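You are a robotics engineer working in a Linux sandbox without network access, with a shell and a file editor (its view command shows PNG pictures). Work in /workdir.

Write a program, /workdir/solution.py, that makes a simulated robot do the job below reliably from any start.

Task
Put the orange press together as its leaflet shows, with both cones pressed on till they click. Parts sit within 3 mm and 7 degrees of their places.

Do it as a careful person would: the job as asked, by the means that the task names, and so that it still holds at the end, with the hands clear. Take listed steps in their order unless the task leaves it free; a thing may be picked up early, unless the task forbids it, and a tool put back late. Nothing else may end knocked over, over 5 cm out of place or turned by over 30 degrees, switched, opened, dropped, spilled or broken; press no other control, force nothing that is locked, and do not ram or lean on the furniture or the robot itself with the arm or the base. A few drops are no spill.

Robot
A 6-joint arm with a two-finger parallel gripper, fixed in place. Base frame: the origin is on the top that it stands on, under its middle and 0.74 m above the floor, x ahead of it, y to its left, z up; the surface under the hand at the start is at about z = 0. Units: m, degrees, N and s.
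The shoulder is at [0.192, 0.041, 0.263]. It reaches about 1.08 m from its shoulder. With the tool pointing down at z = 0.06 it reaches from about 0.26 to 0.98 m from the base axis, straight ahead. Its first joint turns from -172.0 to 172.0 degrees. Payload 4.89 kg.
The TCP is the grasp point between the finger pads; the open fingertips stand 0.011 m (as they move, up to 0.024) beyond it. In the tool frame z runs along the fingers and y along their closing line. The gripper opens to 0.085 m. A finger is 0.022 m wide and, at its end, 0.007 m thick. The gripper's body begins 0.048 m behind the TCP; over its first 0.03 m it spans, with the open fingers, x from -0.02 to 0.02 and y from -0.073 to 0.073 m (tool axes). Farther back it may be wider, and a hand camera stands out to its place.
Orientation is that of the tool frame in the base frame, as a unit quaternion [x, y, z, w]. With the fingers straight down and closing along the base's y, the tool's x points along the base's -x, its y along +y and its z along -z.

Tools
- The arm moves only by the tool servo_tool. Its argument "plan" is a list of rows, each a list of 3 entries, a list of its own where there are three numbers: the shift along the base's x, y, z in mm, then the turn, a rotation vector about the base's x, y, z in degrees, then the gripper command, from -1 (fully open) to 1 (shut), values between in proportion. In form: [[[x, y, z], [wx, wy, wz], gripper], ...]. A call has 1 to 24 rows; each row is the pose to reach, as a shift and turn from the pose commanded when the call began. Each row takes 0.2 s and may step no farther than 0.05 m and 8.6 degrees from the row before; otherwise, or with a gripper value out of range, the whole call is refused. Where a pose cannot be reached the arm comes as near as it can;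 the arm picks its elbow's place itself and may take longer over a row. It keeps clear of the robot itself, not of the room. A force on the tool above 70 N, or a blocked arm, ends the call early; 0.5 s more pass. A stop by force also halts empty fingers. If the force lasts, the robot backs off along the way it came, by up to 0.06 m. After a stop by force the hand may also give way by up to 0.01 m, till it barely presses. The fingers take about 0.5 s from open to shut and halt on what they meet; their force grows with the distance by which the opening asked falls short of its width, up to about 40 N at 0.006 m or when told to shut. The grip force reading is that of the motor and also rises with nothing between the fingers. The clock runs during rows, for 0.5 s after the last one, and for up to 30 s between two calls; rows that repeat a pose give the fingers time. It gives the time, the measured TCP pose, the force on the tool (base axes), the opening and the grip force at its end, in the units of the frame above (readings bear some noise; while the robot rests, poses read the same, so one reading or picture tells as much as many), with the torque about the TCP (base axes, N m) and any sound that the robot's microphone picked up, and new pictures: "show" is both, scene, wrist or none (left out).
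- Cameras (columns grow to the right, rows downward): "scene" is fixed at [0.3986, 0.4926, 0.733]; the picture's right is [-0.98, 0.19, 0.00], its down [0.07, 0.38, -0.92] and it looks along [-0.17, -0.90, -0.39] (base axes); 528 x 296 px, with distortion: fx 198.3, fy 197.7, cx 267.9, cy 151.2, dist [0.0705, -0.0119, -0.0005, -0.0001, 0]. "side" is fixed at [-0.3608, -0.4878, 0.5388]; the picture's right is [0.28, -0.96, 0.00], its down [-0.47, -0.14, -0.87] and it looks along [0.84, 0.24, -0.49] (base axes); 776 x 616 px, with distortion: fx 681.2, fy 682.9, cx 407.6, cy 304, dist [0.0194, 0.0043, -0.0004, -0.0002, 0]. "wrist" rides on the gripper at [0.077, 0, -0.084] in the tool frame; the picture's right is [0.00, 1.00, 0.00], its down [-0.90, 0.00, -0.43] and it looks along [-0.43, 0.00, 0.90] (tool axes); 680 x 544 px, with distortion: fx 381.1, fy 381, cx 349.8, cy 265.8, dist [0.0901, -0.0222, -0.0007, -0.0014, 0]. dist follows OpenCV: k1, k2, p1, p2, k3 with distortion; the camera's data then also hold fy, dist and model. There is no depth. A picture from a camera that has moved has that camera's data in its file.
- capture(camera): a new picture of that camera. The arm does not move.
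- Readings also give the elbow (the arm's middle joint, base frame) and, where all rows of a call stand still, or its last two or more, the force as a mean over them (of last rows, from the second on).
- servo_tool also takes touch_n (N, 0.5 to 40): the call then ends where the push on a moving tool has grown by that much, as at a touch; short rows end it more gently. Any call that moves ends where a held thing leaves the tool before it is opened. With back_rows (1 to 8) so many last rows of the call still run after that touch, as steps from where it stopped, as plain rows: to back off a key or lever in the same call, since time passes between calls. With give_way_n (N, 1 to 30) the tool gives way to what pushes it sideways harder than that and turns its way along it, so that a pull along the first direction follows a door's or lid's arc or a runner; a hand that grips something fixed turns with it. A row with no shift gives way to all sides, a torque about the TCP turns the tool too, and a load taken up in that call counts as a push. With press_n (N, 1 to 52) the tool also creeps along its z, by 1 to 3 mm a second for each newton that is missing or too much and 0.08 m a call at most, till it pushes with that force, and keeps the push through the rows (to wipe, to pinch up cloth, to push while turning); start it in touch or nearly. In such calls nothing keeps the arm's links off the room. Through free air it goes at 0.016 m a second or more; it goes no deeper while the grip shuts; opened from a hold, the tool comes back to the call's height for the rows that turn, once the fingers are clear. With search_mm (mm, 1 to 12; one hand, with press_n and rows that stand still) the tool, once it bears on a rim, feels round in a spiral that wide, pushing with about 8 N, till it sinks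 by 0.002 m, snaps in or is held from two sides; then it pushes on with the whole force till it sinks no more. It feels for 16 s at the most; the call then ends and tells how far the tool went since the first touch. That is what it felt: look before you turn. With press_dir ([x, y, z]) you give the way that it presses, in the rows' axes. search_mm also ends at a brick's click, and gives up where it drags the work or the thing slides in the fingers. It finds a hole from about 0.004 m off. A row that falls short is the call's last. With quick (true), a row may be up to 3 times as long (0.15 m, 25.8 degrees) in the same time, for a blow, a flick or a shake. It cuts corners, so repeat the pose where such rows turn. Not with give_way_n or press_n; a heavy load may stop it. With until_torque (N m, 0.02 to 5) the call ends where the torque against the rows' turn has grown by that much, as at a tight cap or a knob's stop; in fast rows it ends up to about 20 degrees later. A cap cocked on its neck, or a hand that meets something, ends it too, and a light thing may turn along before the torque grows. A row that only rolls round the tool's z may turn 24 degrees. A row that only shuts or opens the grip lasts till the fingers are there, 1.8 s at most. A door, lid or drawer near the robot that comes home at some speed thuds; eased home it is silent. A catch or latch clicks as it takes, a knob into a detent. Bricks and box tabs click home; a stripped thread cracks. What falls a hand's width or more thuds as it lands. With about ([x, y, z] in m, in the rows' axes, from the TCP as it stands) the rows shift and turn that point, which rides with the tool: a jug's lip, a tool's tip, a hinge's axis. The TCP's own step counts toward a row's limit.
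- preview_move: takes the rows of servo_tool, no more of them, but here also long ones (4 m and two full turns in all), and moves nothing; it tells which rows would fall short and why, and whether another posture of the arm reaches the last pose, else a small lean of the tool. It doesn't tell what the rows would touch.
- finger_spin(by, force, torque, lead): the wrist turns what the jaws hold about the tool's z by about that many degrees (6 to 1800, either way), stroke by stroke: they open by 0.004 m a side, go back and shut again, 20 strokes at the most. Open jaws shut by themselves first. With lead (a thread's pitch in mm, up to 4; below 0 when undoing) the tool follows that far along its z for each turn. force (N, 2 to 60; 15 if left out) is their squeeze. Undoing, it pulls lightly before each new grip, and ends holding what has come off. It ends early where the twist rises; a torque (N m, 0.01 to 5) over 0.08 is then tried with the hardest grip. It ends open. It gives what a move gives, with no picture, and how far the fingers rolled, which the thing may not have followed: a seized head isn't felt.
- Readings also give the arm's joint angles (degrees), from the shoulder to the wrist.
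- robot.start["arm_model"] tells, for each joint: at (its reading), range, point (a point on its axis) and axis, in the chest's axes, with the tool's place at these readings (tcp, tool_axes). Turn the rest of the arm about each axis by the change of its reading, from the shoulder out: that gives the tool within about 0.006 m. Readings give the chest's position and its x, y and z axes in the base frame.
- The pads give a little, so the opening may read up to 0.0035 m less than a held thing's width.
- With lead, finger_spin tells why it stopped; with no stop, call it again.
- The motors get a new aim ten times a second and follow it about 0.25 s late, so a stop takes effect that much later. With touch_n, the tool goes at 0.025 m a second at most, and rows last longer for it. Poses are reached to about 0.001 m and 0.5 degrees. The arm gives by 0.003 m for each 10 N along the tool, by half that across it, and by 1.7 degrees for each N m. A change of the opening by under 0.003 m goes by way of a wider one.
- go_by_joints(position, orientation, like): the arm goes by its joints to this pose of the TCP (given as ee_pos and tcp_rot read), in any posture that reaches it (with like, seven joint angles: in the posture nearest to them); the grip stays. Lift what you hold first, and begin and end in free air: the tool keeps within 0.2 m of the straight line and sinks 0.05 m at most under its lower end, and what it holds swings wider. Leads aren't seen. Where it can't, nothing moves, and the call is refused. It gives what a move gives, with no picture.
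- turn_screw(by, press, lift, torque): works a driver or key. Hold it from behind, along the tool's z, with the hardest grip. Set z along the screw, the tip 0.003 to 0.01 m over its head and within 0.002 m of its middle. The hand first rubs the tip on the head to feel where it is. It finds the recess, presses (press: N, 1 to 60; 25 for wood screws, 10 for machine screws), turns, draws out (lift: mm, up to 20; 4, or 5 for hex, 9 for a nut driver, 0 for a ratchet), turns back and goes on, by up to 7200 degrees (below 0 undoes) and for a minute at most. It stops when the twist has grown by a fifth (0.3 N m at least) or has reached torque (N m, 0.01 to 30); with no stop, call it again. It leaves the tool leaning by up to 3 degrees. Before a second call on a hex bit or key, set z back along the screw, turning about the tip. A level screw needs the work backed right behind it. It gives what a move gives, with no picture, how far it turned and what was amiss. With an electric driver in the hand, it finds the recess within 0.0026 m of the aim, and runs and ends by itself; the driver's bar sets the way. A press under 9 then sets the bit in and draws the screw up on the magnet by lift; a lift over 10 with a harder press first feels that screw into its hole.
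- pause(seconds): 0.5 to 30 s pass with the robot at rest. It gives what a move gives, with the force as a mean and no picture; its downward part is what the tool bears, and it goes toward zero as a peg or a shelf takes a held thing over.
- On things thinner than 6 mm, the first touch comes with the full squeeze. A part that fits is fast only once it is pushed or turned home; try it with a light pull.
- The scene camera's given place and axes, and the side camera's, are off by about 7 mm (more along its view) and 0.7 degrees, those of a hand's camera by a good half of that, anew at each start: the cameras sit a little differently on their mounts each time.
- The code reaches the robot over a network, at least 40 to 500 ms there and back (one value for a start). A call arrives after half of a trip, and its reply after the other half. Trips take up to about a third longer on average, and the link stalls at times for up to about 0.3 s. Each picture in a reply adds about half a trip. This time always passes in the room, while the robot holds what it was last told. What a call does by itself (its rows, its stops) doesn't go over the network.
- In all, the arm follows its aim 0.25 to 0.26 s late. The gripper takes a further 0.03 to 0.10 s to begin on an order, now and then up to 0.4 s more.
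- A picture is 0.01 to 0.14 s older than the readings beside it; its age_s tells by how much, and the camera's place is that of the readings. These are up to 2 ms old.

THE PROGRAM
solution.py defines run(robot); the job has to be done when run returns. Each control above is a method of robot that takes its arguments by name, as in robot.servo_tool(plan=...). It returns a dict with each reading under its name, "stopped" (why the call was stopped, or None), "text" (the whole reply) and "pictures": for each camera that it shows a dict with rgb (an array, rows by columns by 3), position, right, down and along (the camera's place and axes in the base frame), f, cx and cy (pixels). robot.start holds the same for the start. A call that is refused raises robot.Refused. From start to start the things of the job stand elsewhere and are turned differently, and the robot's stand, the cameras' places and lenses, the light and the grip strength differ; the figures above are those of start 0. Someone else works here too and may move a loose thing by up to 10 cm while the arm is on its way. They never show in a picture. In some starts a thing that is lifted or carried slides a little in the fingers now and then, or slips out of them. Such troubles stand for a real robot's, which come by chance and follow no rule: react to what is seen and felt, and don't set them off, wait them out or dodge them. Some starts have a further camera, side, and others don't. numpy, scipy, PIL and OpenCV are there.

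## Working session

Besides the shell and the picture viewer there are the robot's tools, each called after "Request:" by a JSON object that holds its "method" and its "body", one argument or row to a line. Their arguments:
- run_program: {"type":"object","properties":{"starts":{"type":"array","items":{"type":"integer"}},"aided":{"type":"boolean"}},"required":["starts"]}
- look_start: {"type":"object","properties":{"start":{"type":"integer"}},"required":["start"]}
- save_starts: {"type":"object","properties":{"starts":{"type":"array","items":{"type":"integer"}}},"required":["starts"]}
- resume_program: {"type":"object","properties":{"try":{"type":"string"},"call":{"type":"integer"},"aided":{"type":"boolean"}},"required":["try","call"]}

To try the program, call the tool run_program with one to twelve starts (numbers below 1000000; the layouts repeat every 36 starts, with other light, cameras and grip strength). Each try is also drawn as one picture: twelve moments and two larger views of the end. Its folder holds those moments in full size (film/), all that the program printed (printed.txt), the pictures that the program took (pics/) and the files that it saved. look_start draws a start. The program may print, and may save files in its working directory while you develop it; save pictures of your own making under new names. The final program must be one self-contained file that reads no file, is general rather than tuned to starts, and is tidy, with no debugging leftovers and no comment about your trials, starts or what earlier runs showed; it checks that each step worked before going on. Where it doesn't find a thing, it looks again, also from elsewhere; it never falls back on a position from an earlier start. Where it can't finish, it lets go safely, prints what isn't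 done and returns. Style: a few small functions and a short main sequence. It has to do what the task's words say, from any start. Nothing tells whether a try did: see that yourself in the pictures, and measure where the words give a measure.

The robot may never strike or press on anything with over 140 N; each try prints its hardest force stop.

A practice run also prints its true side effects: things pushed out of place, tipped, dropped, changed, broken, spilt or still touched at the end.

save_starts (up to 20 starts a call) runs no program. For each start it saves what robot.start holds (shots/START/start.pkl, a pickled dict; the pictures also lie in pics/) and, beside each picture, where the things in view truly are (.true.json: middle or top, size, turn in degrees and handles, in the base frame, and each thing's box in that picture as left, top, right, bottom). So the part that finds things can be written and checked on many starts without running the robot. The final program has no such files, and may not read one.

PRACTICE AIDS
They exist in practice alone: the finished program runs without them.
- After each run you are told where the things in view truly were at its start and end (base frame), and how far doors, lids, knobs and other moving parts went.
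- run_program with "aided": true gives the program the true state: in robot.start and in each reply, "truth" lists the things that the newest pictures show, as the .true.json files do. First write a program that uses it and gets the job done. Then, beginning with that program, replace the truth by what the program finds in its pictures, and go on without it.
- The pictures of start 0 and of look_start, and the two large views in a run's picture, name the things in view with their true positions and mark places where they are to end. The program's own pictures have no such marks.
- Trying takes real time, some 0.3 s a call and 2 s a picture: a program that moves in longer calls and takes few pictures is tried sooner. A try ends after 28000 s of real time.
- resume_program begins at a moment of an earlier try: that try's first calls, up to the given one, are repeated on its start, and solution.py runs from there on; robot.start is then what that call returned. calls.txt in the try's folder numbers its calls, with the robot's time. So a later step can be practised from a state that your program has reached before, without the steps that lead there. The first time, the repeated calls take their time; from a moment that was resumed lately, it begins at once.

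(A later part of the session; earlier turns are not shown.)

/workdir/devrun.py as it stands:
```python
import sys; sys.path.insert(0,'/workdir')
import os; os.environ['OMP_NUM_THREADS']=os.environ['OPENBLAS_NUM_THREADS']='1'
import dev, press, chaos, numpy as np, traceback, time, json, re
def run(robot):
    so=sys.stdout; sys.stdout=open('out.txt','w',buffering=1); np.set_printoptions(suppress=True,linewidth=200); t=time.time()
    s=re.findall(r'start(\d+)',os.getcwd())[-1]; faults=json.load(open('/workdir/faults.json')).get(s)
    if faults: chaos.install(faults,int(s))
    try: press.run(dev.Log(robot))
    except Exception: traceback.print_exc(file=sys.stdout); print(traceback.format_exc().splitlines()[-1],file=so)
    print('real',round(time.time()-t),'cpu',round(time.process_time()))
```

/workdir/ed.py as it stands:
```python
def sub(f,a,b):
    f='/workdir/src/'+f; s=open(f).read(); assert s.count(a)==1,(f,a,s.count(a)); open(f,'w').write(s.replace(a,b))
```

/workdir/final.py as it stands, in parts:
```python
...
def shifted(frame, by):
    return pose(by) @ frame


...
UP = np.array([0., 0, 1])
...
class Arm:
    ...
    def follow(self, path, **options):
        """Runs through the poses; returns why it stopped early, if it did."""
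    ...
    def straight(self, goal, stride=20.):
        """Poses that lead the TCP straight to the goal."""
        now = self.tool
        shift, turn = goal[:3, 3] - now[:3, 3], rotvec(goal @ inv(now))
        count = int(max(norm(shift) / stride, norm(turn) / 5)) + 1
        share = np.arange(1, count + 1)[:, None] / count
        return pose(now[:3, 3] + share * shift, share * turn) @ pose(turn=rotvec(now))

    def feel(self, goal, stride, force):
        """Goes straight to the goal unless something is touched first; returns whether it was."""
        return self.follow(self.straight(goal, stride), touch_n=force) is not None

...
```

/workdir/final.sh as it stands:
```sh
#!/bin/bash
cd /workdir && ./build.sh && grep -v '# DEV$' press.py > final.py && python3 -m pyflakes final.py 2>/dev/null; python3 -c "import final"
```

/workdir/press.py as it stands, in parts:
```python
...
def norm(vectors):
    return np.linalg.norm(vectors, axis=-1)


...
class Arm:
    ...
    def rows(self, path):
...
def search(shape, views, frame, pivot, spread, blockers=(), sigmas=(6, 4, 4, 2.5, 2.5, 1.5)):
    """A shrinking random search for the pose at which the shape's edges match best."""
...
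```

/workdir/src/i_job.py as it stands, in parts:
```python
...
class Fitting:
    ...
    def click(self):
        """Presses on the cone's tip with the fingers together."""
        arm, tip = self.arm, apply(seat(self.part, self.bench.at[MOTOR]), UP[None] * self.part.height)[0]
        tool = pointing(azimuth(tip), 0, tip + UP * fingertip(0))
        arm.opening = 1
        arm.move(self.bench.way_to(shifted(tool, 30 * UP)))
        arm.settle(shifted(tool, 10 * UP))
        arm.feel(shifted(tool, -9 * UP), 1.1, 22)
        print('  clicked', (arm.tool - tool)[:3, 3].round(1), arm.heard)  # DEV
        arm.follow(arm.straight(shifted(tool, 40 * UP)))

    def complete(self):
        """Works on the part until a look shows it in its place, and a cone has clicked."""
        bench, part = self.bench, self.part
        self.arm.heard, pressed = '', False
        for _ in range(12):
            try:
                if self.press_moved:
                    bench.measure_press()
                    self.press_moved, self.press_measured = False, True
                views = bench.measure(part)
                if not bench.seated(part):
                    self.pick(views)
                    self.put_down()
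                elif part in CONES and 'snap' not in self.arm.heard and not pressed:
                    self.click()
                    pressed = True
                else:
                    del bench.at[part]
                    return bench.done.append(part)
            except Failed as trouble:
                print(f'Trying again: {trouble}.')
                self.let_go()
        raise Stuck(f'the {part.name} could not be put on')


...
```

Request:
{"method": "run_program", "body": {
  "starts": [213,214,215,216,217,218]
}}

```text
start 213: the program ran to its end; ended at 528 s after 301 calls; force stops 0; side effects: none; picture: runs/043_start213/film.png
truly, at the start (base frame, m): press motor middle [0.526, -0.213, 0.04], turned 175.0 degrees; juice jug middle [0.728, -0.24, 0.044], turned -180.0 degrees; drive spindle middle [0.375, -0.249, 0.056], turned -180.0 degrees; pulp disc middle [0.902, -0.304, 0.019], turned -170.0 degrees; strainer basket middle [0.434, -0.426, 0.027], turned -4.0 degrees; pulp sweeper middle [0.712, -0.395, 0.021], turned -160.0 degrees; dust cover middle [0.195, -0.264, 0.053], turned -180.0 degrees; small cone middle [0.255, -0.39, 0.029], turned -89.0 degrees; large cone middle [0.919, -0.173, 0.034], turned 72.0 degrees; parts board middle [0.275, -0.334, 0.016], turned -180.0 degrees
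truly, at the end (base frame, m): press motor middle [0.526, -0.213, 0.04], turned 175.0 degrees; juice jug middle [0.508, -0.211, 0.104], turned 176.0 degrees; drive spindle middle [0.526, -0.213, 0.116], turned 176.0 degrees; pulp disc middle [0.526, -0.212, 0.123], turned 176.0 degrees; strainer basket middle [0.526, -0.213, 0.136], turned 21.0 degrees; pulp sweeper middle [0.526, -0.213, 0.137], turned 176.0 degrees; dust cover middle [0.526, -0.213, 0.188], turned -155.0 degrees; small cone middle [0.526, -0.213, 0.171], turned -64.0 degrees; large cone middle [0.526, -0.213, 0.179], turned 68.0 degrees; parts board middle [0.275, -0.334, 0.016], turned 180.0 degrees
The press is put together.

start 214: the program ran to its end; ended at 514 s after 290 calls; force stops 0; side effects: none; picture: runs/043_start214/film.png
truly, at the start (base frame, m): press motor middle [0.48, -0.284, 0.04], turned 180.0 degrees; juice jug middle [0.7, -0.124, 0.042], turned 100.0 degrees; drive spindle middle [0.317, -0.193, 0.056], turned 178.0 degrees; pulp disc middle [0.888, -0.332, 0.019], turned -153.0 degrees; strainer basket middle [0.348, -0.508, 0.019], turned -38.0 degrees; pulp sweeper middle [0.664, -0.374, 0.021], turned -159.0 degrees; dust cover middle [0.153, -0.289, 0.053], turned -117.0 degrees; small cone middle [0.151, -0.487, 0.021], turned 145.0 degrees; large cone middle [0.906, -0.165, 0.031], turned -25.0 degrees; parts board middle [0.214, -0.274, 0.016], turned 178.0 degrees
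truly, at the end (base frame, m): press motor middle [0.48, -0.284, 0.04], turned 180.0 degrees; juice jug middle [0.462, -0.283, 0.104], turned -180.0 degrees; drive spindle middle [0.48, -0.284, 0.116], turned -179.0 degrees; pulp disc middle [0.48, -0.283, 0.123], turned -150.0 degrees; strainer basket middle [0.48, -0.284, 0.136], turned -9.0 degrees; pulp sweeper middle [0.48, -0.284, 0.137], turned -180.0 degrees; dust cover middle [0.479, -0.284, 0.188], turned -87.0 degrees; small cone middle [0.48, -0.284, 0.171], turned -155.0 degrees; large cone middle [0.48, -0.284, 0.179], turned -52.0 degrees; parts board middle [0.214, -0.274, 0.016], turned 178.0 degrees
The press is put together.

start 215: the program ran to its end; ended at 533 s after 285 calls; force stops 0; side effects: none; picture: runs/043_start215/film.png
truly, at the start (base frame, m): press motor middle [0.576, 0.103, 0.04], turned -135.0 degrees; juice jug middle [0.617, 0.319, 0.044], turned -29.0 degrees; drive spindle middle [0.415, 0.039, 0.056], turned -135.0 degrees; pulp disc middle [0.876, 0.291, 0.019], turned -135.0 degrees; strainer basket middle [0.481, -0.114, 0.027], turned -107.0 degrees; pulp sweeper middle [0.763, 0.17, 0.021], turned -115.0 degrees; dust cover middle [0.277, -0.236, 0.05], turned -99.0 degrees; small cone middle [0.377, 0.148, 0.021], turned -43.0 degrees; large cone middle [0.843, 0.416, 0.034], turned 90.0 degrees; parts board middle [0.405, -0.091, 0.016], turned -135.0 degrees
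truly, at the end (base frame, m): press motor middle [0.576, 0.103, 0.04], turned -135.0 degrees; juice jug middle [0.563, 0.091, 0.104], turned -135.0 degrees; drive spindle middle [0.576, 0.104, 0.116], turned -135.0 degrees; pulp disc middle [0.576, 0.104, 0.123], turned -105.0 degrees; strainer basket middle [0.576, 0.103, 0.136], turned -92.0 degrees; pulp sweeper middle [0.576, 0.104, 0.137], turned -135.0 degrees; dust cover middle [0.576, 0.104, 0.188], turned -81.0 degrees; small cone middle [0.576, 0.104, 0.171], turned -58.0 degrees; large cone middle [0.576, 0.104, 0.179], turned 75.0 degrees; parts board middle [0.405, -0.091, 0.016], turned -135.0 degrees
The press is put together.

start 216: the program ran to its end; ended at 533 s after 288 calls; force stops 0; side effects: none; picture: runs/043_start216/film.png
truly, at the start (base frame, m): press motor middle [0.53, -0.334, 0.04], turned 180.0 degrees; juice jug middle [0.752, -0.166, 0.042], turned 76.0 degrees; drive spindle middle [0.375, -0.249, 0.056], turned 180.0 degrees; pulp disc middle [0.873, -0.407, 0.019], turned -179.0 degrees; strainer basket middle [0.337, -0.455, 0.027], turned 155.0 degrees; pulp sweeper middle [0.701, -0.375, 0.021], turned 68.0 degrees; dust cover middle [0.195, -0.264, 0.053], turned 180.0 degrees; small cone middle [0.122, -0.504, 0.025], turned 80.0 degrees; large cone middle [1.056, -0.326, 0.026], turned -35.0 degrees
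truly, at the end (base frame, m): press motor middle [0.53, -0.334, 0.04], turned -180.0 degrees; juice jug middle [0.512, -0.334, 0.104], turned 180.0 degrees; drive spindle middle [0.53, -0.334, 0.116], turned -180.0 degrees; pulp disc middle [0.53, -0.334, 0.123], turned -180.0 degrees; strainer basket middle [0.53, -0.334, 0.136], turned -174.0 degrees; pulp sweeper middle [0.53, -0.335, 0.137], turned 91.0 degrees; dust cover middle [0.53, -0.334, 0.188], turned -150.0 degrees; small cone middle [0.53, -0.334, 0.171], turned 140.0 degrees; large cone middle [0.53, -0.334, 0.179], turned -34.0 degrees; parts board middle [0.275, -0.334, 0.016], turned -180.0 degrees
The press is put together.

start 217: the program ran to its end; ended at 519 s after 288 calls; force stops 0; side effects: none; picture: runs/043_start217/film.png
truly, at the start (base frame, m): press motor middle [0.536, -0.343, 0.04], turned 172.0 degrees; juice jug middle [0.772, -0.152, 0.042], turned -179.0 degrees; drive spindle middle [0.365, -0.267, 0.056], turned -179.0 degrees; pulp disc middle [0.925, -0.369, 0.019], turned -40.0 degrees; strainer basket middle [0.345, -0.533, 0.024], turned -84.0 degrees; pulp sweeper middle [0.737, -0.387, 0.021], turned 165.0 degrees; dust cover middle [0.271, -0.269, 0.053], turned 93.0 degrees; small cone middle [0.094, -0.512, 0.025], turned 158.0 degrees; large cone middle [0.931, -0.187, 0.034], turned -8.0 degrees
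truly, at the end (base frame, m): press motor middle [0.536, -0.343, 0.04], turned 172.0 degrees; juice jug middle [0.519, -0.341, 0.104], turned 172.0 degrees; drive spindle middle [0.536, -0.343, 0.116], turned 172.0 degrees; pulp disc middle [0.536, -0.344, 0.123], turned -68.0 degrees; strainer basket middle [0.537, -0.343, 0.136], turned -32.0 degrees; pulp sweeper middle [0.537, -0.343, 0.137], turned 172.0 degrees; dust cover middle [0.537, -0.343, 0.188], turned 112.0 degrees; small cone middle [0.536, -0.343, 0.171], turned -120.0 degrees; large cone middle [0.536, -0.343, 0.179], turned -45.0 degrees; parts board middle [0.267, -0.353, 0.016], turned -179.0 degrees
The press is put together.

start 218: the program ran to its end; ended at 524 s after 290 calls; force stops 0; side effects: none; picture: runs/043_start218/film.png
truly, at the start (base frame, m): press motor middle [0.534, -0.342, 0.04], turned -179.0 degrees; juice jug middle [0.539, -0.138, 0.036], turned 80.0 degrees; drive spindle middle [0.366, -0.266, 0.056], turned -180.0 degrees; pulp disc middle [0.875, -0.414, 0.019], turned 180.0 degrees; strainer basket middle [0.341, -0.417, 0.027], turned -180.0 degrees; pulp sweeper middle [0.758, -0.205, 0.021], turned -82.0 degrees; dust cover middle [0.325, -0.166, 0.05], turned 86.0 degrees; small cone middle [0.195, -0.49, 0.029], turned 17.0 degrees; large cone middle [0.928, -0.187, 0.032], turned -136.0 degrees; parts board middle [0.266, -0.351, 0.016], turned -180.0 degrees
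truly, at the end (base frame, m): press motor middle [0.534, -0.342, 0.04], turned -179.0 degrees; juice jug middle [0.515, -0.343, 0.104], turned -179.0 degrees; drive spindle middle [0.533, -0.342, 0.116], turned -179.0 degrees; pulp disc middle [0.533, -0.342, 0.123], turned -179.0 degrees; strainer basket middle [0.534, -0.342, 0.136], turned -149.0 degrees; pulp sweeper middle [0.533, -0.343, 0.137], turned -90.0 degrees; dust cover middle [0.534, -0.342, 0.188], turned 87.0 degrees; small cone middle [0.533, -0.342, 0.171], turned 47.0 degrees; large cone middle [0.533, -0.342, 0.179], turned 141.0 degrees; parts board middle [0.266, -0.351, 0.016], turned -180.0 degrees
The press is put together.
```

```bash
cd /workdir; cp final.py old/final_042.py; grep -h "clicked" runs/0[2-4]*/out.txt | head -30; echo; grep -h -A14 "== small cone" runs/04[01]_start20[345]/out.txt | cut -c1-170 | head -60
```

```text
  clicked [ 2.1 -1.1 -0.8] snap
  clicked [ 1.3 -1.8 -0.6] snap
  clicked [ 0.7 -0.6 -1. ] snap
  clicked [ 1.7 -1.7 -1.7] snap
  clicked [ 1.3 -1.5 -1.8] snap
  clicked [ 1.5 -0.8 -1.4] snap

== small cone 351.4
  measured [354.4  80.1   7.7] 0.7 0.0 [0.56 0.52]
   grasp 4 15.0 -15.0 1.0 cost 8.7
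  hover 0.54
  refit [0.  0.  0.1] 0.7
  at grasp [0.7 0.5 0.9] None
  width 41.7
   in hand [-0.8 -0.2 -0.2] [-0.1 -1.5  0.1] 0.49
   in hand [-0.5 -0.4 -0.3] [-0.5 -3.1 -0.3] 0.52
  press seen 0.39 0.38 [-0.4 -1.2]
  lowered [-0.2 -0.4 -0.5] True snap 41.7
  measured [610.5 138.2 150.6] 0.7 15.1 [0.59 0.57]
  check [ 0.3 -0.5 -0.4] 0.7 0.2
== large cone 398.4
  measured [758.3 536.9   0.2] 0.8 0.0 [0.66 0.59]
--
== small cone 428.0
  measured [ 164.2 -488.2    7.9] 0.3 0.0 [0.59 0.56]
   grasp 4 285.0 0.0 1.0 cost 0.2
  hover 0.59
  refit [-0.  -0.1  0.2] 0.5
  at grasp [-0.5  0.7  0.5] None
  width 41.5
  aside [0. 0. 0.]
   in hand [-0.2  0.4 -0.6] [-0.6  0.9  0.1] 0.5
   in hand [ 0.7  0.4 -2.7] [-0.9 -6.7 -0.1] 0.51
  press seen 0.34 0.35 [0.4 0.3]
  lowered [ 0.9 -0.8  0.1] True snap 41.5
  measured [ 531.1 -334.5  150.4] 0.8 30.1 [0.58 0.55]
  check [-0.1  0.5 -0.6] 0.8 -0.1
== large cone 487.3
--
== small cone 362.7
  measured [ 332.9 -509.4    0.5] 0.3 0.0 [0.58 0.53]
   grasp 4 300.0 0.0 1.0 cost 0.2
  hover 0.54
  refit [ 0.1 -0.  -0. ] 0.2
  at grasp [-0.4  1.3  0. ] None
  width 41.9
  aside [0. 0. 0.]
   in hand [-0.1  0.4 -0.5] [-0.4 -0.   0. ] 0.57
   in hand [ 0.8  0.5 -2.4] [ 0.4 -8.3  0.2] 0.5
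  press seen 0.39 0.36 [-1.   0.6]
  lowered [0.3 0.  0.2] True snap 41.9
  measured [ 543.8 -333.6  151. ] 0.6 29.4 [0.62 0.59]
  check [ 0.5  0.4 -0. ] 0.6 -0.1
== large cone 414.1
```

```bash
cd /workdir && python3 - <<'EOF'
import glob,re
n=0;rows=[]
for f in sorted(glob.glob('runs/0[3-4]*/out.txt')):
    t=open(f).read()
    for name in ('small cone','large cone'):
        m=re.search(r'== %s.*?(?=\n== |\Z)'%name,t,re.S)
        if not m: continue
        s=m.group(0)
        ch=re.findall(r'check \[(.*?)\]',s)
        rows.append((f[5:17],name,'snap' in s,'clicked' in s,ch[-1] if ch else None))
print(len(rows),sum(r[2] for r in rows),sum(r[3] for r in rows))
for r in rows:
    if not r[2] or r[3]: print(r)
import numpy as np
for name in ('small cone','large cone'):
    z=np.array([[float(x) for x in r[4].split()] for r in rows if r[1]==name and r[2] and r[4]])
    print(name,len(z),np.percentile(z[:,2],[0,5,50,95,100]))
EOF
```

```text
65 61 0
('035_start174', 'large cone', False, False, None)
('037_start184', 'large cone', False, False, None)
('038_start190', 'small cone', False, False, None)
('041_start174', 'large cone', False, False, None)
small cone 32 [-0.6   -0.545 -0.1    0.3    0.5  ]
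large cone 29 [-0.4  -0.36  0.    0.2   0.3 ]
```

```bash
cd /workdir && grep -B4 -A3 "clicked" runs/0[2-4]*/out.txt | cut -c1-150 | head -70; tail -5 runs/037_start184/out.txt runs/038_start190/out.txt
```

```text
runs/026_start117/out.txt-  press seen 0.43 0.36 [-0.2  0.8]
runs/026_start117/out.txt-let go [-0.3  0.3  6.6] 
runs/026_start117/out.txt-  measured [ 479.9 -284.6  152.4] 0.9 0.4 [0.58 0.55]
runs/026_start117/out.txt-  check [0.6 0.2 1.4] 0.9 0.3
runs/026_start117/out.txt:  clicked [ 2.1 -1.1 -0.8] snap
runs/026_start117/out.txt-  measured [ 480.  -284.7  151.5] 0.7 0.4 [0.56 0.54]
runs/026_start117/out.txt-  check [0.5 0.3 0.5] 0.7 0.3
runs/026_start117/out.txt-== large cone 451.3
--
runs/026_start117/out.txt-  press seen 0.35 0.36 [-0.2 -0.1]
runs/026_start117/out.txt-let go [-0.7 -0.1  4.4] 
runs/026_start117/out.txt-  measured [ 480.1 -284.5  155.9] 0.6 -30.0 [0.54 0.43]
runs/026_start117/out.txt-  check [0.3 0.1 1.9] 0.6 -0.1
runs/026_start117/out.txt:  clicked [ 1.3 -1.8 -0.6] snap
runs/026_start117/out.txt-  measured [ 480.1 -284.9  154.3] 0.6 -30.0 [0.49 0.44]
runs/026_start117/out.txt-  check [0.4 0.5 0.3] 0.6 -0.1
runs/026_start117/out.txt-== cover 534.1
--
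runs/026_start118/out.txt-  press seen 0.37 0.44 [-0.7  0.6]
runs/026_start118/out.txt-let go [0.2 0.3 7.2] 
runs/026_start118/out.txt-  measured [ 526.6 -252.   151.8] 0.5 28.3 [0.65 0.62]
runs/026_start118/out.txt-  check [ 0.3 -0.1  0.8] 0.5 0.2
runs/026_start118/out.txt:  clicked [ 0.7 -0.6 -1. ] snap
runs/026_start118/out.txt-  measured [ 526.6 -251.7  150.7] 0.5 28.3 [0.63 0.61]
runs/026_start118/out.txt-  check [ 0.4 -0.4 -0.3] 0.5 0.2
runs/026_start118/out.txt-== large cone 434.9
--
runs/026_start118/out.txt-  press seen 0.38 0.47 [-0.7  0.6]
runs/026_start118/out.txt-let go [-0.5 -0.1  6.5] 
runs/026_start118/out.txt-  measured [ 526.7 -252.1  154.9] 0.4 -1.5 [0.66 0.6 ]
runs/026_start118/out.txt-  check [0.2 0.  0.9] 0.4 0.4
runs/026_start118/out.txt:  clicked [ 1.7 -1.7 -1.7] snap
runs/026_start118/out.txt-Trying again: the arm stopped on its way: out of reach.
runs/026_start118/out.txt-  measured [ 526.6 -251.8  153.6] 0.3 -1.5 [0.55 0.52]
runs/026_start118/out.txt-  check [ 0.4 -0.3 -0.4] 0.3 0.4
--
runs/026_start119/out.txt-  press seen 0.33 0.33 [-0.  -1.1]
runs/026_start119/out.txt-let go [-0.2  0.1  7.6] 
runs/026_start119/out.txt-  measured [ 529.9 -334.6  151.5] 0.6 30.5 [0.61 0.58]
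runs/026_start119/out.txt-  check [0.3 0.  0.5] 0.6 0.2
runs/026_start119/out.txt:  clicked [ 1.3 -1.5 -1.8] snap
runs/026_start119/out.txt-Trying again: the arm stopped on its way: out of reach.
runs/026_start119/out.txt-  measured [ 529.9 -334.8  150.9] 0.2 30.5 [0.63 0.6 ]
runs/026_start119/out.txt-  check [ 0.3  0.3 -0.1] 0.2 0.2
--
runs/026_start119/out.txt-  press seen 0.36 0.39 [-0.7 -0.5]
runs/026_start119/out.txt-let go [ 0.4 -0.2  5.9] 
runs/026_start119/out.txt-  measured [ 530.3 -334.9  154.8] 0.4 -59.7 [0.64 0.6 ]
runs/026_start119/out.txt-  check [-0.2  0.3  0.8] 0.4 0.1
runs/026_start119/out.txt:  clicked [ 1.5 -0.8 -1.4] snap
runs/026_start119/out.txt-Trying again: the arm stopped on its way: out of reach.
runs/026_start119/out.txt-  measured [ 530.  -334.9  153.7] 0.2 -59.7 [0.54 0.51]
runs/026_start119/out.txt-  check [ 0.2  0.3 -0.3] 0.2 0.1tail: option used in invalid context -- 5
```

```bash
cd /workdir && cat > e.py <<'EOF'
from ed import sub
sub('i_job.py', '''        """Presses on the cone's tip with the fingers together."""
''', '''        """Presses on the cone's tip with the fingers together; returns whether it took the whole push."""
''')
sub('i_job.py', '''        arm.feel(shifted(tool, -9 * UP), 1.1, 22)
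        print('  clicked', (arm.tool - tool)[:3, 3].round(1), arm.heard)  # DEV
        arm.follow(arm.straight(shifted(tool, 40 * UP)))
''', '''        pushed = arm.feel(shifted(tool, -9 * UP), 1.1, 22)
        print('  clicked', (arm.tool - tool)[:3, 3].round(1), pushed, arm.heard)  # DEV
        arm.follow(arm.straight(shifted(tool, 40 * UP)))
        if 'snap' not in arm.heard:
            print(f'No click was heard from the {self.part.name}.')
        return pushed
''')
sub('i_job.py', '''                    self.click()
                    pressed = True
''', '''                    pressed = self.click()
''')
EOF
python3 e.py && ./final.sh && awk 'length>120' final.py; cp devrun.py solution.py; cat faults.json; cat sm.py
```

```text
{}
"""Compact summary of dev runs: troubles, worst check, forces."""
import sys,re,numpy as np
for d in sys.argv[1:]:
    part='survey'; ev=[]; worst=0; wt=0; spots={}; t=''; low=[]
    for l in open(d+'/out.txt'):
        l=re.sub(r'np.float64','',l.strip()); nums=lambda s:[float(x) for x in re.findall(r'-?\d+\.?\d*(?:e-?\d+)?',s)]
        if l.startswith('=='): part=l[3:8]
        elif l.startswith('Trying'): ev.append(part+':'+('SLIP' if 'left the tool' in l else l[14:60]))
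        elif l.startswith(('wriggled','clicked','FAULT','look failed')): ev.append(part+':'+l.split()[0])
        elif l.startswith('check'):
            v=nums(l); worst=max(worst,np.linalg.norm(v[:3])); wt=max(wt,v[3],abs(v[4]))
        elif l.startswith('in hand'):
            v=nums(l)
            if np.abs(v[:3]).max()>2.5 or np.abs(v[3:6]).max()>4: ev.append(f'{part}:slid{np.abs(v[:3]).max():.0f}/{np.abs(v[3:6]).max():.0f}q{v[6]}')
        elif l.startswith('measured'):
            v=nums(l)
            if min(v[-2:])<0.36: low.append(f'{part}{min(v[-2:])}')
        elif l.startswith(('Stopped','Trace')): ev.append(l[:90])
        elif l.startswith('real'): t=l
    print(d[5:],t,'worst %.1f/%.1f'%(worst,wt),ev,'lowq',low)
```

Request:
{"method": "run_program", "body": {
  "starts": [219,220,221,222,223,224]
}}

```text
start 219: the program ran to its end; ended at 572 s after 282 calls; force stops 0; side effects: none; picture: runs/044_start219/film.png
truly, at the start (base frame, m): press motor middle [0.535, -0.232, 0.04], turned 175.0 degrees; juice jug middle [0.748, -0.249, 0.044], turned -159.0 degrees; drive spindle middle [0.378, -0.277, 0.056], turned 180.0 degrees; pulp disc middle [0.882, -0.417, 0.019], turned -179.0 degrees; strainer basket middle [0.352, -0.428, 0.027], turned 180.0 degrees; pulp sweeper middle [0.717, -0.425, 0.021], turned -159.0 degrees; dust cover middle [0.198, -0.291, 0.053], turned 180.0 degrees; small cone middle [0.312, -0.293, 0.029], turned 178.0 degrees; large cone middle [0.924, -0.252, 0.034], turned -6.0 degrees; parts board middle [0.277, -0.362, 0.016], turned 180.0 degrees
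truly, at the end (base frame, m): press motor middle [0.535, -0.232, 0.04], turned 175.0 degrees; juice jug middle [0.517, -0.23, 0.104], turned 175.0 degrees; drive spindle middle [0.535, -0.232, 0.116], turned 175.0 degrees; pulp disc middle [0.535, -0.232, 0.123], turned -156.0 degrees; strainer basket middle [0.535, -0.231, 0.136], turned -155.0 degrees; pulp sweeper middle [0.535, -0.232, 0.137], turned 175.0 degrees; dust cover middle [0.535, -0.232, 0.188], turned -155.0 degrees; small cone middle [0.535, -0.232, 0.171], turned 173.0 degrees; large cone middle [0.535, -0.232, 0.179], turned -12.0 degrees; parts board middle [0.277, -0.362, 0.016], turned 180.0 degrees

start 220: the program ran to its end; ended at 620 s after 298 calls; force stops 0; side effects: none; picture: runs/044_start220/film.png
truly, at the start (base frame, m): press motor middle [0.525, -0.225, 0.04], turned 5.0 degrees; juice jug middle [0.748, -0.205, 0.044], turned 126.0 degrees; drive spindle middle [0.367, -0.252, 0.056], turned -178.0 degrees; pulp disc middle [0.95, -0.373, 0.018], turned 70.0 degrees; strainer basket middle [0.39, -0.457, 0.027], turned 86.0 degrees; pulp sweeper middle [0.71, -0.419, 0.021], turned -160.0 degrees; dust cover middle [0.187, -0.273, 0.053], turned -178.0 degrees; small cone middle [0.223, -0.5, 0.026], turned -38.0 degrees; large cone middle [0.929, -0.232, 0.034], turned -105.0 degrees; parts board middle [0.27, -0.341, 0.016], turned -178.0 degrees
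truly, at the end (base frame, m): press motor middle [0.525, -0.225, 0.04], turned 5.0 degrees; juice jug middle [0.544, -0.223, 0.104], turned 5.0 degrees; drive spindle middle [0.524, -0.225, 0.116], turned -175.0 degrees; pulp disc middle [0.526, -0.225, 0.123], turned 65.0 degrees; strainer basket middle [0.525, -0.226, 0.136], turned 120.0 degrees; pulp sweeper middle [0.525, -0.226, 0.137], turned -174.0 degrees; dust cover middle [0.525, -0.227, 0.188], turned -144.0 degrees; small cone middle [0.524, -0.225, 0.171], turned 25.0 degrees; large cone middle [0.524, -0.225, 0.179], turned -130.0 degrees; parts board middle [0.269, -0.341, 0.016], turned -178.0 degrees

start 221: the program ran to its end; ended at 643 s after 287 calls; force stops 0; side effects: none; picture: runs/044_start221/film.png
truly, at the start (base frame, m): press motor middle [0.485, -0.373, 0.04], turned 87.0 degrees; juice jug middle [0.693, -0.168, 0.042], turned 49.0 degrees; drive spindle middle [0.331, -0.271, 0.056], turned 176.0 degrees; pulp disc middle [0.825, -0.414, 0.019], turned -180.0 degrees; strainer basket middle [0.281, -0.51, 0.026], turned -108.0 degrees; pulp sweeper middle [0.66, -0.419, 0.021], turned -160.0 degrees; dust cover middle [0.151, -0.275, 0.053], turned 176.0 degrees; small cone middle [0.268, -0.355, 0.029], turned -149.0 degrees; large cone middle [0.984, -0.338, 0.026], turned 177.0 degrees; parts board middle [0.226, -0.35, 0.016], turned 176.0 degrees
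truly, at the end (base frame, m): press motor middle [0.485, -0.373, 0.04], turned 87.0 degrees; juice jug middle [0.486, -0.355, 0.104], turned 87.0 degrees; drive spindle middle [0.485, -0.373, 0.116], turned 177.0 degrees; pulp disc middle [0.486, -0.373, 0.123], turned 177.0 degrees; strainer basket middle [0.486, -0.373, 0.136], turned -50.0 degrees; pulp sweeper middle [0.486, -0.373, 0.137], turned 177.0 degrees; dust cover middle [0.485, -0.373, 0.188], turned -156.0 degrees; small cone middle [0.485, -0.373, 0.171], turned -122.0 degrees; large cone middle [0.485, -0.373, 0.179], turned 144.0 degrees; parts board middle [0.226, -0.35, 0.016], turned 176.0 degrees

start 222: the program ran to its end; ended at 602 s after 316 calls; force stops 0; side effects: none; picture: runs/044_start222/film.png
truly, at the start (base frame, m): press motor middle [0.53, -0.244, 0.04], turned -95.0 degrees; juice jug middle [0.737, -0.265, 0.044], turned 177.0 degrees; drive spindle middle [0.375, -0.272, 0.056], turned 178.0 degrees; pulp disc middle [0.948, -0.4, 0.019], turned -171.0 degrees; strainer basket middle [0.444, -0.539, 0.024], turned 113.0 degrees; pulp sweeper middle [0.713, -0.419, 0.021], turned -163.0 degrees; dust cover middle [0.195, -0.281, 0.053], turned 178.0 degrees; small cone middle [0.184, -0.468, 0.029], turned 42.0 degrees; large cone middle [0.88, -0.258, 0.034], turned 155.0 degrees; parts board middle [0.272, -0.354, 0.016], turned 178.0 degrees
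truly, at the end (base frame, m): press motor middle [0.53, -0.244, 0.04], turned -95.0 degrees; juice jug middle [0.529, -0.262, 0.104], turned -95.0 degrees; drive spindle middle [0.531, -0.243, 0.116], turned 176.0 degrees; pulp disc middle [0.53, -0.244, 0.123], turned 175.0 degrees; strainer basket middle [0.53, -0.244, 0.136], turned 139.0 degrees; pulp sweeper middle [0.531, -0.243, 0.137], turned 176.0 degrees; dust cover middle [0.531, -0.244, 0.188], turned -157.0 degrees; small cone middle [0.531, -0.243, 0.171], turned 68.0 degrees; large cone middle [0.531, -0.243, 0.179], turned 155.0 degrees; parts board middle [0.272, -0.354, 0.016], turned 178.0 degrees

start 223: the program ran to its end; ended at 641 s after 299 calls; force stops 0; side effects: none; picture: runs/044_start223/film.png
truly, at the start (base frame, m): press motor middle [0.483, -0.274, 0.04], turned 4.0 degrees; juice jug middle [0.69, -0.17, 0.043], turned -144.0 degrees; drive spindle middle [0.315, -0.269, 0.056], turned -179.0 degrees; pulp disc middle [0.905, -0.386, 0.017], turned 92.0 degrees; strainer basket middle [0.334, -0.537, 0.024], turned 4.0 degrees; pulp sweeper middle [0.66, -0.419, 0.021], turned -160.0 degrees; dust cover middle [0.136, -0.288, 0.053], turned -179.0 degrees; small cone middle [0.265, -0.414, 0.029], turned 91.0 degrees; large cone middle [0.853, -0.228, 0.034], turned -180.0 degrees; parts board middle [0.217, -0.356, 0.016], turned -179.0 degrees
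truly, at the end (base frame, m): press motor middle [0.483, -0.274, 0.04], turned 4.0 degrees; juice jug middle [0.502, -0.273, 0.104], turned 3.0 degrees; drive spindle middle [0.483, -0.274, 0.116], turned -86.0 degrees; pulp disc middle [0.483, -0.274, 0.123], turned 63.0 degrees; strainer basket middle [0.484, -0.274, 0.136], turned 68.0 degrees; pulp sweeper middle [0.483, -0.274, 0.137], turned -179.0 degrees; dust cover middle [0.485, -0.274, 0.188], turned -145.0 degrees; small cone middle [0.483, -0.274, 0.171], turned 126.0 degrees; large cone middle [0.483, -0.274, 0.179], turned 154.0 degrees; parts board middle [0.217, -0.356, 0.016], turned -179.0 degrees

start 224: the program ran to its end; ended at 678 s after 294 calls; force stops 0; side effects: none; picture: runs/044_start224/film.png
truly, at the start (base frame, m): press motor middle [0.53, -0.334, 0.04], turned 180.0 degrees; juice jug middle [0.746, -0.187, 0.044], turned 32.0 degrees; drive spindle middle [0.372, -0.269, 0.056], turned 175.0 degrees; pulp disc middle [0.877, -0.409, 0.019], turned 175.0 degrees; strainer basket middle [0.333, -0.417, 0.027], turned 175.0 degrees; pulp sweeper middle [0.712, -0.4, 0.021], turned -165.0 degrees; dust cover middle [0.192, -0.267, 0.053], turned 175.0 degrees; small cone middle [0.182, -0.477, 0.029], turned -66.0 degrees; large cone middle [0.981, -0.304, 0.03], turned 46.0 degrees
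truly, at the end (base frame, m): press motor middle [0.53, -0.334, 0.04], turned 180.0 degrees; juice jug middle [0.512, -0.335, 0.104], turned 180.0 degrees; drive spindle middle [0.53, -0.334, 0.116], turned -180.0 degrees; pulp disc middle [0.53, -0.334, 0.123], turned -180.0 degrees; strainer basket middle [0.531, -0.335, 0.136], turned -155.0 degrees; pulp sweeper middle [0.53, -0.334, 0.137], turned -180.0 degrees; dust cover middle [0.53, -0.334, 0.188], turned -155.0 degrees; small cone middle [0.53, -0.334, 0.171], turned -36.0 degrees; large cone middle [0.53, -0.334, 0.179], turned 16.0 degrees; parts board middle [0.265, -0.344, 0.016], turned 175.0 degrees
```

```bash
cd /workdir; python3 sm.py runs/044_* | cut -c1-260; python3 - <<'EOF'
import glob,re,numpy as np
names=['jug','spindle','pulp disc','basket','sweeper','small cone','large cone','cover']
R={n:[] for n in names}
for f in sorted(glob.glob('runs/03[3-9]*/out.txt')+glob.glob('runs/04*/out.txt')):
    t=open(f).read()
    for i,name in enumerate(names):
        m=re.search(r'== %s.*?(?=\n== |\Z)'%name,t,re.S)
        if not m: continue
        if not ('== '+names[i+1] in t if i<7 else 'put together' in t): continue
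        ch=re.findall(r'check \[(.*?)\] (\S+) (\S+)',m.group(0))
        if ch: R[name].append([float(x) for x in ch[-1][0].split()]+[float(ch[-1][1]),float(ch[-1][2])])
for n in names:
    a=np.array(R[n]); d=np.linalg.norm(a[:,:3],axis=1)
    print(n,len(a),'dist',np.percentile(d,[50,90,100]).round(1),'z',np.percentile(a[:,2],[0,50,100]).round(1),'tilt',a[:,3].max(),'turn',np.abs(a[:,4]).max())
EOF
```

```text
044_start219 real 853 cpu 93 worst 1.1/2.8 [] lowq []
044_start220 real 908 cpu 97 worst 1.5/2.4 [] lowq ['spind0.35']
044_start221 real 891 cpu 91 worst 1.1/0.9 [] lowq []
044_start222 real 856 cpu 102 worst 1.7/3.8 ['small:the small cone has moved.'] lowq ['small0.0']
044_start223 real 867 cpu 95 worst 1.2/2.6 ['pulp :slid1/11q0.45'] lowq []
044_start224 real 954 cpu 95 worst 1.1/0.9 [] lowq []
jug 43 dist [0.7 1.  1.1] z [-0.1  0.3  0.6] tilt 0.3 turn 0.7
spindle 43 dist [0.7 1.6 2.1] z [-0.6 -0.1  0.3] tilt 0.9 turn 5.7
pulp disc 41 dist [0.7 1.3 1.4] z [-0.2  0.2  0.5] tilt 0.4 turn 0.5
basket 39 dist [0.9 1.5 2.1] z [-0.1  0.3  0.5] tilt 0.6 turn 0.4
sweeper 39 dist [0.8 1.1 2.4] z [-1.1 -0.7  0. ] tilt 6.9 turn 4.3
small cone 38 dist [0.6 0.8 1.4] z [-0.6 -0.1  0.5] tilt 1.1 turn 0.4
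large cone 35 dist [0.6 0.9 1.3] z [-0.4  0.   0.4] tilt 1.0 turn 0.3
cover 33 dist [0.7 1.  2. ] z [-0.6 -0.3  0.2] tilt 0.2 turn 0.3
```

Request:
{"method": "run_program", "body": {
  "starts": [225,226,227,228,229,230]
}}

```text
start 225: the program ran to its end; ended at 632 s after 305 calls; force stops 0; side effects: none; picture: runs/045_start225/film.png
truly, at the start (base frame, m): press motor middle [0.48, -0.284, 0.04], turned 180.0 degrees; juice jug middle [0.676, -0.195, 0.044], turned -179.0 degrees; drive spindle middle [0.317, -0.22, 0.056], turned 179.0 degrees; pulp disc middle [0.907, -0.282, 0.017], turned 146.0 degrees; strainer basket middle [0.096, -0.389, 0.027], turned -90.0 degrees; pulp sweeper middle [0.663, -0.35, 0.021], turned -159.0 degrees; dust cover middle [0.285, -0.399, 0.053], turned -33.0 degrees; small cone middle [0.259, -0.119, 0.021], turned -169.0 degrees; large cone middle [0.851, -0.148, 0.034], turned 91.0 degrees; parts board middle [0.216, -0.304, 0.016], turned 179.0 degrees
truly, at the end (base frame, m): press motor middle [0.48, -0.284, 0.04], turned 180.0 degrees; juice jug middle [0.462, -0.285, 0.104], turned -179.0 degrees; drive spindle middle [0.48, -0.284, 0.116], turned 180.0 degrees; pulp disc middle [0.48, -0.284, 0.123], turned 120.0 degrees; strainer basket middle [0.48, -0.284, 0.136], turned -30.0 degrees; pulp sweeper middle [0.481, -0.284, 0.137], turned 180.0 degrees; dust cover middle [0.48, -0.284, 0.188], turned -3.0 degrees; small cone middle [0.48, -0.284, 0.171], turned -168.0 degrees; large cone middle [0.48, -0.284, 0.179], turned 61.0 degrees; parts board middle [0.216, -0.304, 0.016], turned 179.0 degrees

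start 226: the program ran to its end; ended at 565 s after 290 calls; force stops 0; side effects: none; picture: runs/045_start226/film.png
truly, at the start (base frame, m): press motor middle [0.527, -0.253, 0.04], turned 178.0 degrees; juice jug middle [0.727, -0.264, 0.044], turned -180.0 degrees; drive spindle middle [0.36, -0.224, 0.056], turned -176.0 degrees; pulp disc middle [0.9, -0.395, 0.019], turned 101.0 degrees; strainer basket middle [0.447, -0.55, 0.019], turned 73.0 degrees; pulp sweeper middle [0.623, -0.409, 0.019], turned 94.0 degrees; dust cover middle [0.258, -0.273, 0.053], turned -177.0 degrees; small cone middle [0.255, -0.457, 0.029], turned 109.0 degrees; large cone middle [0.87, -0.219, 0.034], turned -45.0 degrees; parts board middle [0.267, -0.316, 0.016], turned -176.0 degrees
truly, at the end (base frame, m): press motor middle [0.527, -0.253, 0.04], turned 178.0 degrees; juice jug middle [0.509, -0.252, 0.104], turned 178.0 degrees; drive spindle middle [0.527, -0.253, 0.116], turned 178.0 degrees; pulp disc middle [0.526, -0.253, 0.123], turned 88.0 degrees; strainer basket middle [0.527, -0.252, 0.136], turned 101.0 degrees; pulp sweeper middle [0.527, -0.253, 0.137], turned 88.0 degrees; dust cover middle [0.527, -0.253, 0.188], turned -149.0 degrees; small cone middle [0.527, -0.253, 0.171], turned 138.0 degrees; large cone middle [0.527, -0.253, 0.179], turned -47.0 degrees; parts board middle [0.267, -0.316, 0.016], turned -176.0 degrees

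start 227: the program ran to its end; ended at 569 s after 294 calls; force stops 0; side effects: none; picture: runs/045_start227/film.png
truly, at the start (base frame, m): press motor middle [0.53, -0.334, 0.04], turned 180.0 degrees; juice jug middle [0.724, -0.263, 0.044], turned 179.0 degrees; drive spindle middle [0.367, -0.26, 0.056], turned -179.0 degrees; pulp disc middle [0.868, -0.417, 0.019], turned 179.0 degrees; strainer basket middle [0.344, -0.411, 0.027], turned -179.0 degrees; pulp sweeper middle [0.703, -0.418, 0.021], turned -162.0 degrees; dust cover middle [0.261, -0.187, 0.051], turned 177.0 degrees; small cone middle [0.202, -0.42, 0.029], turned -144.0 degrees; large cone middle [0.912, -0.182, 0.032], turned -44.0 degrees; parts board middle [0.268, -0.346, 0.016], turned -179.0 degrees; parts board middle [0.78, -0.335, 0.004], turned 179.0 degrees; orange press leaflet middle [0.769, -0.576, 0.133], turned 179.0 degrees
truly, at the end (base frame, m): press motor middle [0.53, -0.334, 0.04], turned -180.0 degrees; juice jug middle [0.512, -0.335, 0.104], turned -180.0 degrees; drive spindle middle [0.53, -0.334, 0.116], turned -179.0 degrees; pulp disc middle [0.53, -0.335, 0.123], turned -180.0 degrees; strainer basket middle [0.53, -0.334, 0.136], turned -150.0 degrees; pulp sweeper middle [0.53, -0.335, 0.137], turned -179.0 degrees; dust cover middle [0.531, -0.334, 0.188], turned -152.0 degrees; small cone middle [0.53, -0.334, 0.171], turned -112.0 degrees; large cone middle [0.53, -0.334, 0.179], turned -7.0 degrees; parts board middle [0.268, -0.346, 0.016], turned -179.0 degrees

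start 228: the program ran to its end; ended at 787 s after 388 calls; force stops 0; side effects: none; picture: runs/045_start228/film.png
truly, at the start (base frame, m): press motor middle [0.53, -0.334, 0.04], turned 180.0 degrees; juice jug middle [0.742, -0.155, 0.041], turned 130.0 degrees; drive spindle middle [0.379, -0.275, 0.056], turned 177.0 degrees; pulp disc middle [0.93, -0.37, 0.019], turned -103.0 degrees; strainer basket middle [0.346, -0.425, 0.027], turned 177.0 degrees; pulp sweeper middle [0.73, -0.395, 0.021], turned 114.0 degrees; dust cover middle [0.199, -0.281, 0.053], turned 177.0 degrees; small cone middle [0.144, -0.511, 0.026], turned -64.0 degrees; large cone middle [0.571, -0.15, 0.026], turned 17.0 degrees; parts board middle [0.275, -0.355, 0.016], turned 177.0 degrees; orange press leaflet middle [0.78, -0.575, 0.133], turned 180.0 degrees
truly, at the end (base frame, m): press motor middle [0.532, -0.336, 0.04], turned 178.0 degrees; juice jug middle [0.513, -0.336, 0.104], turned 178.0 degrees; drive spindle middle [0.532, -0.336, 0.116], turned 178.0 degrees; pulp disc middle [0.532, -0.337, 0.123], turned -122.0 degrees; strainer basket middle [0.532, -0.336, 0.136], turned -155.0 degrees; pulp sweeper middle [0.533, -0.336, 0.137], turned 88.0 degrees; dust cover middle [0.532, -0.337, 0.188], turned -155.0 degrees; small cone middle [0.532, -0.336, 0.171], turned -7.0 degrees; large cone middle [0.532, -0.336, 0.179], turned -16.0 degrees; parts board middle [0.275, -0.355, 0.016], turned 177.0 degrees

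start 229: the program ran to its end; ended at 930 s after 425 calls; force stops 0; side effects: none; picture: runs/045_start229/film.png
truly, at the start (base frame, m): press motor middle [0.53, -0.334, 0.04], turned 180.0 degrees; juice jug middle [0.745, -0.158, 0.041], turned 137.0 degrees; drive spindle middle [0.378, -0.255, 0.056], turned 179.0 degrees; pulp disc middle [0.903, -0.378, 0.019], turned -175.0 degrees; strainer basket middle [0.384, -0.508, 0.025], turned 85.0 degrees; pulp sweeper middle [0.709, -0.42, 0.021], turned -162.0 degrees; dust cover middle [0.198, -0.267, 0.053], turned 179.0 degrees; small cone middle [0.146, -0.488, 0.027], turned -179.0 degrees; large cone middle [0.962, -0.266, 0.031], turned -158.0 degrees
truly, at the end (base frame, m): press motor middle [0.53, -0.334, 0.04], turned -180.0 degrees; juice jug middle [0.512, -0.334, 0.104], turned -180.0 degrees; drive spindle middle [0.53, -0.334, 0.116], turned -180.0 degrees; pulp disc middle [0.53, -0.335, 0.123], turned -180.0 degrees; strainer basket middle [0.53, -0.334, 0.136], turned 146.0 degrees; pulp sweeper middle [0.53, -0.335, 0.137], turned -179.0 degrees; dust cover middle [0.53, -0.333, 0.188], turned -151.0 degrees; small cone middle [0.53, -0.334, 0.171], turned -120.0 degrees; large cone middle [0.53, -0.334, 0.179], turned -147.0 degrees; parts board middle [0.276, -0.338, 0.016], turned 179.0 degrees

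start 230: the program ran to its end; ended at 571 s after 301 calls; force stops 0; side effects: none; picture: runs/045_start230/film.png
truly, at the start (base frame, m): press motor middle [0.53, -0.334, 0.04], turned 180.0 degrees; juice jug middle [0.73, -0.26, 0.044], turned -174.0 degrees; drive spindle middle [0.373, -0.275, 0.056], turned -179.0 degrees; pulp disc middle [0.964, -0.359, 0.018], turned 32.0 degrees; strainer basket middle [0.329, -0.446, 0.027], turned 157.0 degrees; pulp sweeper middle [0.506, -0.484, 0.013], turned -178.0 degrees; dust cover middle [0.273, -0.253, 0.053], turned 172.0 degrees; small cone middle [0.15, -0.505, 0.029], turned 45.0 degrees; large cone middle [0.879, -0.208, 0.034], turned -175.0 degrees; parts board middle [0.273, -0.361, 0.016], turned -179.0 degrees
truly, at the end (base frame, m): press motor middle [0.53, -0.334, 0.04], turned -180.0 degrees; juice jug middle [0.512, -0.335, 0.104], turned 180.0 degrees; drive spindle middle [0.53, -0.334, 0.116], turned 180.0 degrees; pulp disc middle [0.53, -0.335, 0.123], turned 0.0 degrees; strainer basket middle [0.53, -0.335, 0.136], turned -171.0 degrees; pulp sweeper middle [0.53, -0.334, 0.137], turned 180.0 degrees; dust cover middle [0.531, -0.334, 0.188], turned 172.0 degrees; small cone middle [0.53, -0.334, 0.171], turned 75.0 degrees; large cone middle [0.53, -0.334, 0.179], turned 156.0 degrees; parts board middle [0.273, -0.361, 0.016], turned -179.0 degrees
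```

```bash
cd /workdir; python3 sm.py runs/045_* | cut -c1-400
```

```text
045_start225 real 1024 cpu 115 worst 1.2/1.1 ['jug 6:the jug has moved.'] lowq ['jug 60.07', 'spind0.32']
045_start226 real 981 cpu 109 worst 1.1/0.7 [] lowq []
045_start227 real 913 cpu 111 worst 1.4/4.5 [] lowq ['spind0.35', 'spind0.3']
045_start228 real 1270 cpu 147 worst 1.4/1.2 ['jug 6:wriggled', 'jug 6:slid2/4q0.48', 'jug 6:wriggled', 'jug 6:the press has moved.', 'sweep:the sweeper has moved.', 'small:the fingers are empty.'] lowq ['sweep0.04', 'small0.0']
045_start229 real 1354 cpu 172 worst 1.3/0.7 ['large:the fingers are empty.', 'large:the large cone has moved.', 'large:the large cone was not gripped well.'] lowq ['large0.08', 'large0.05', 'large0.19', 'large0.26', 'large0.31', 'large0.17']
045_start230 real 966 cpu 114 worst 1.1/0.6 [] lowq ['jug 60.07']
```

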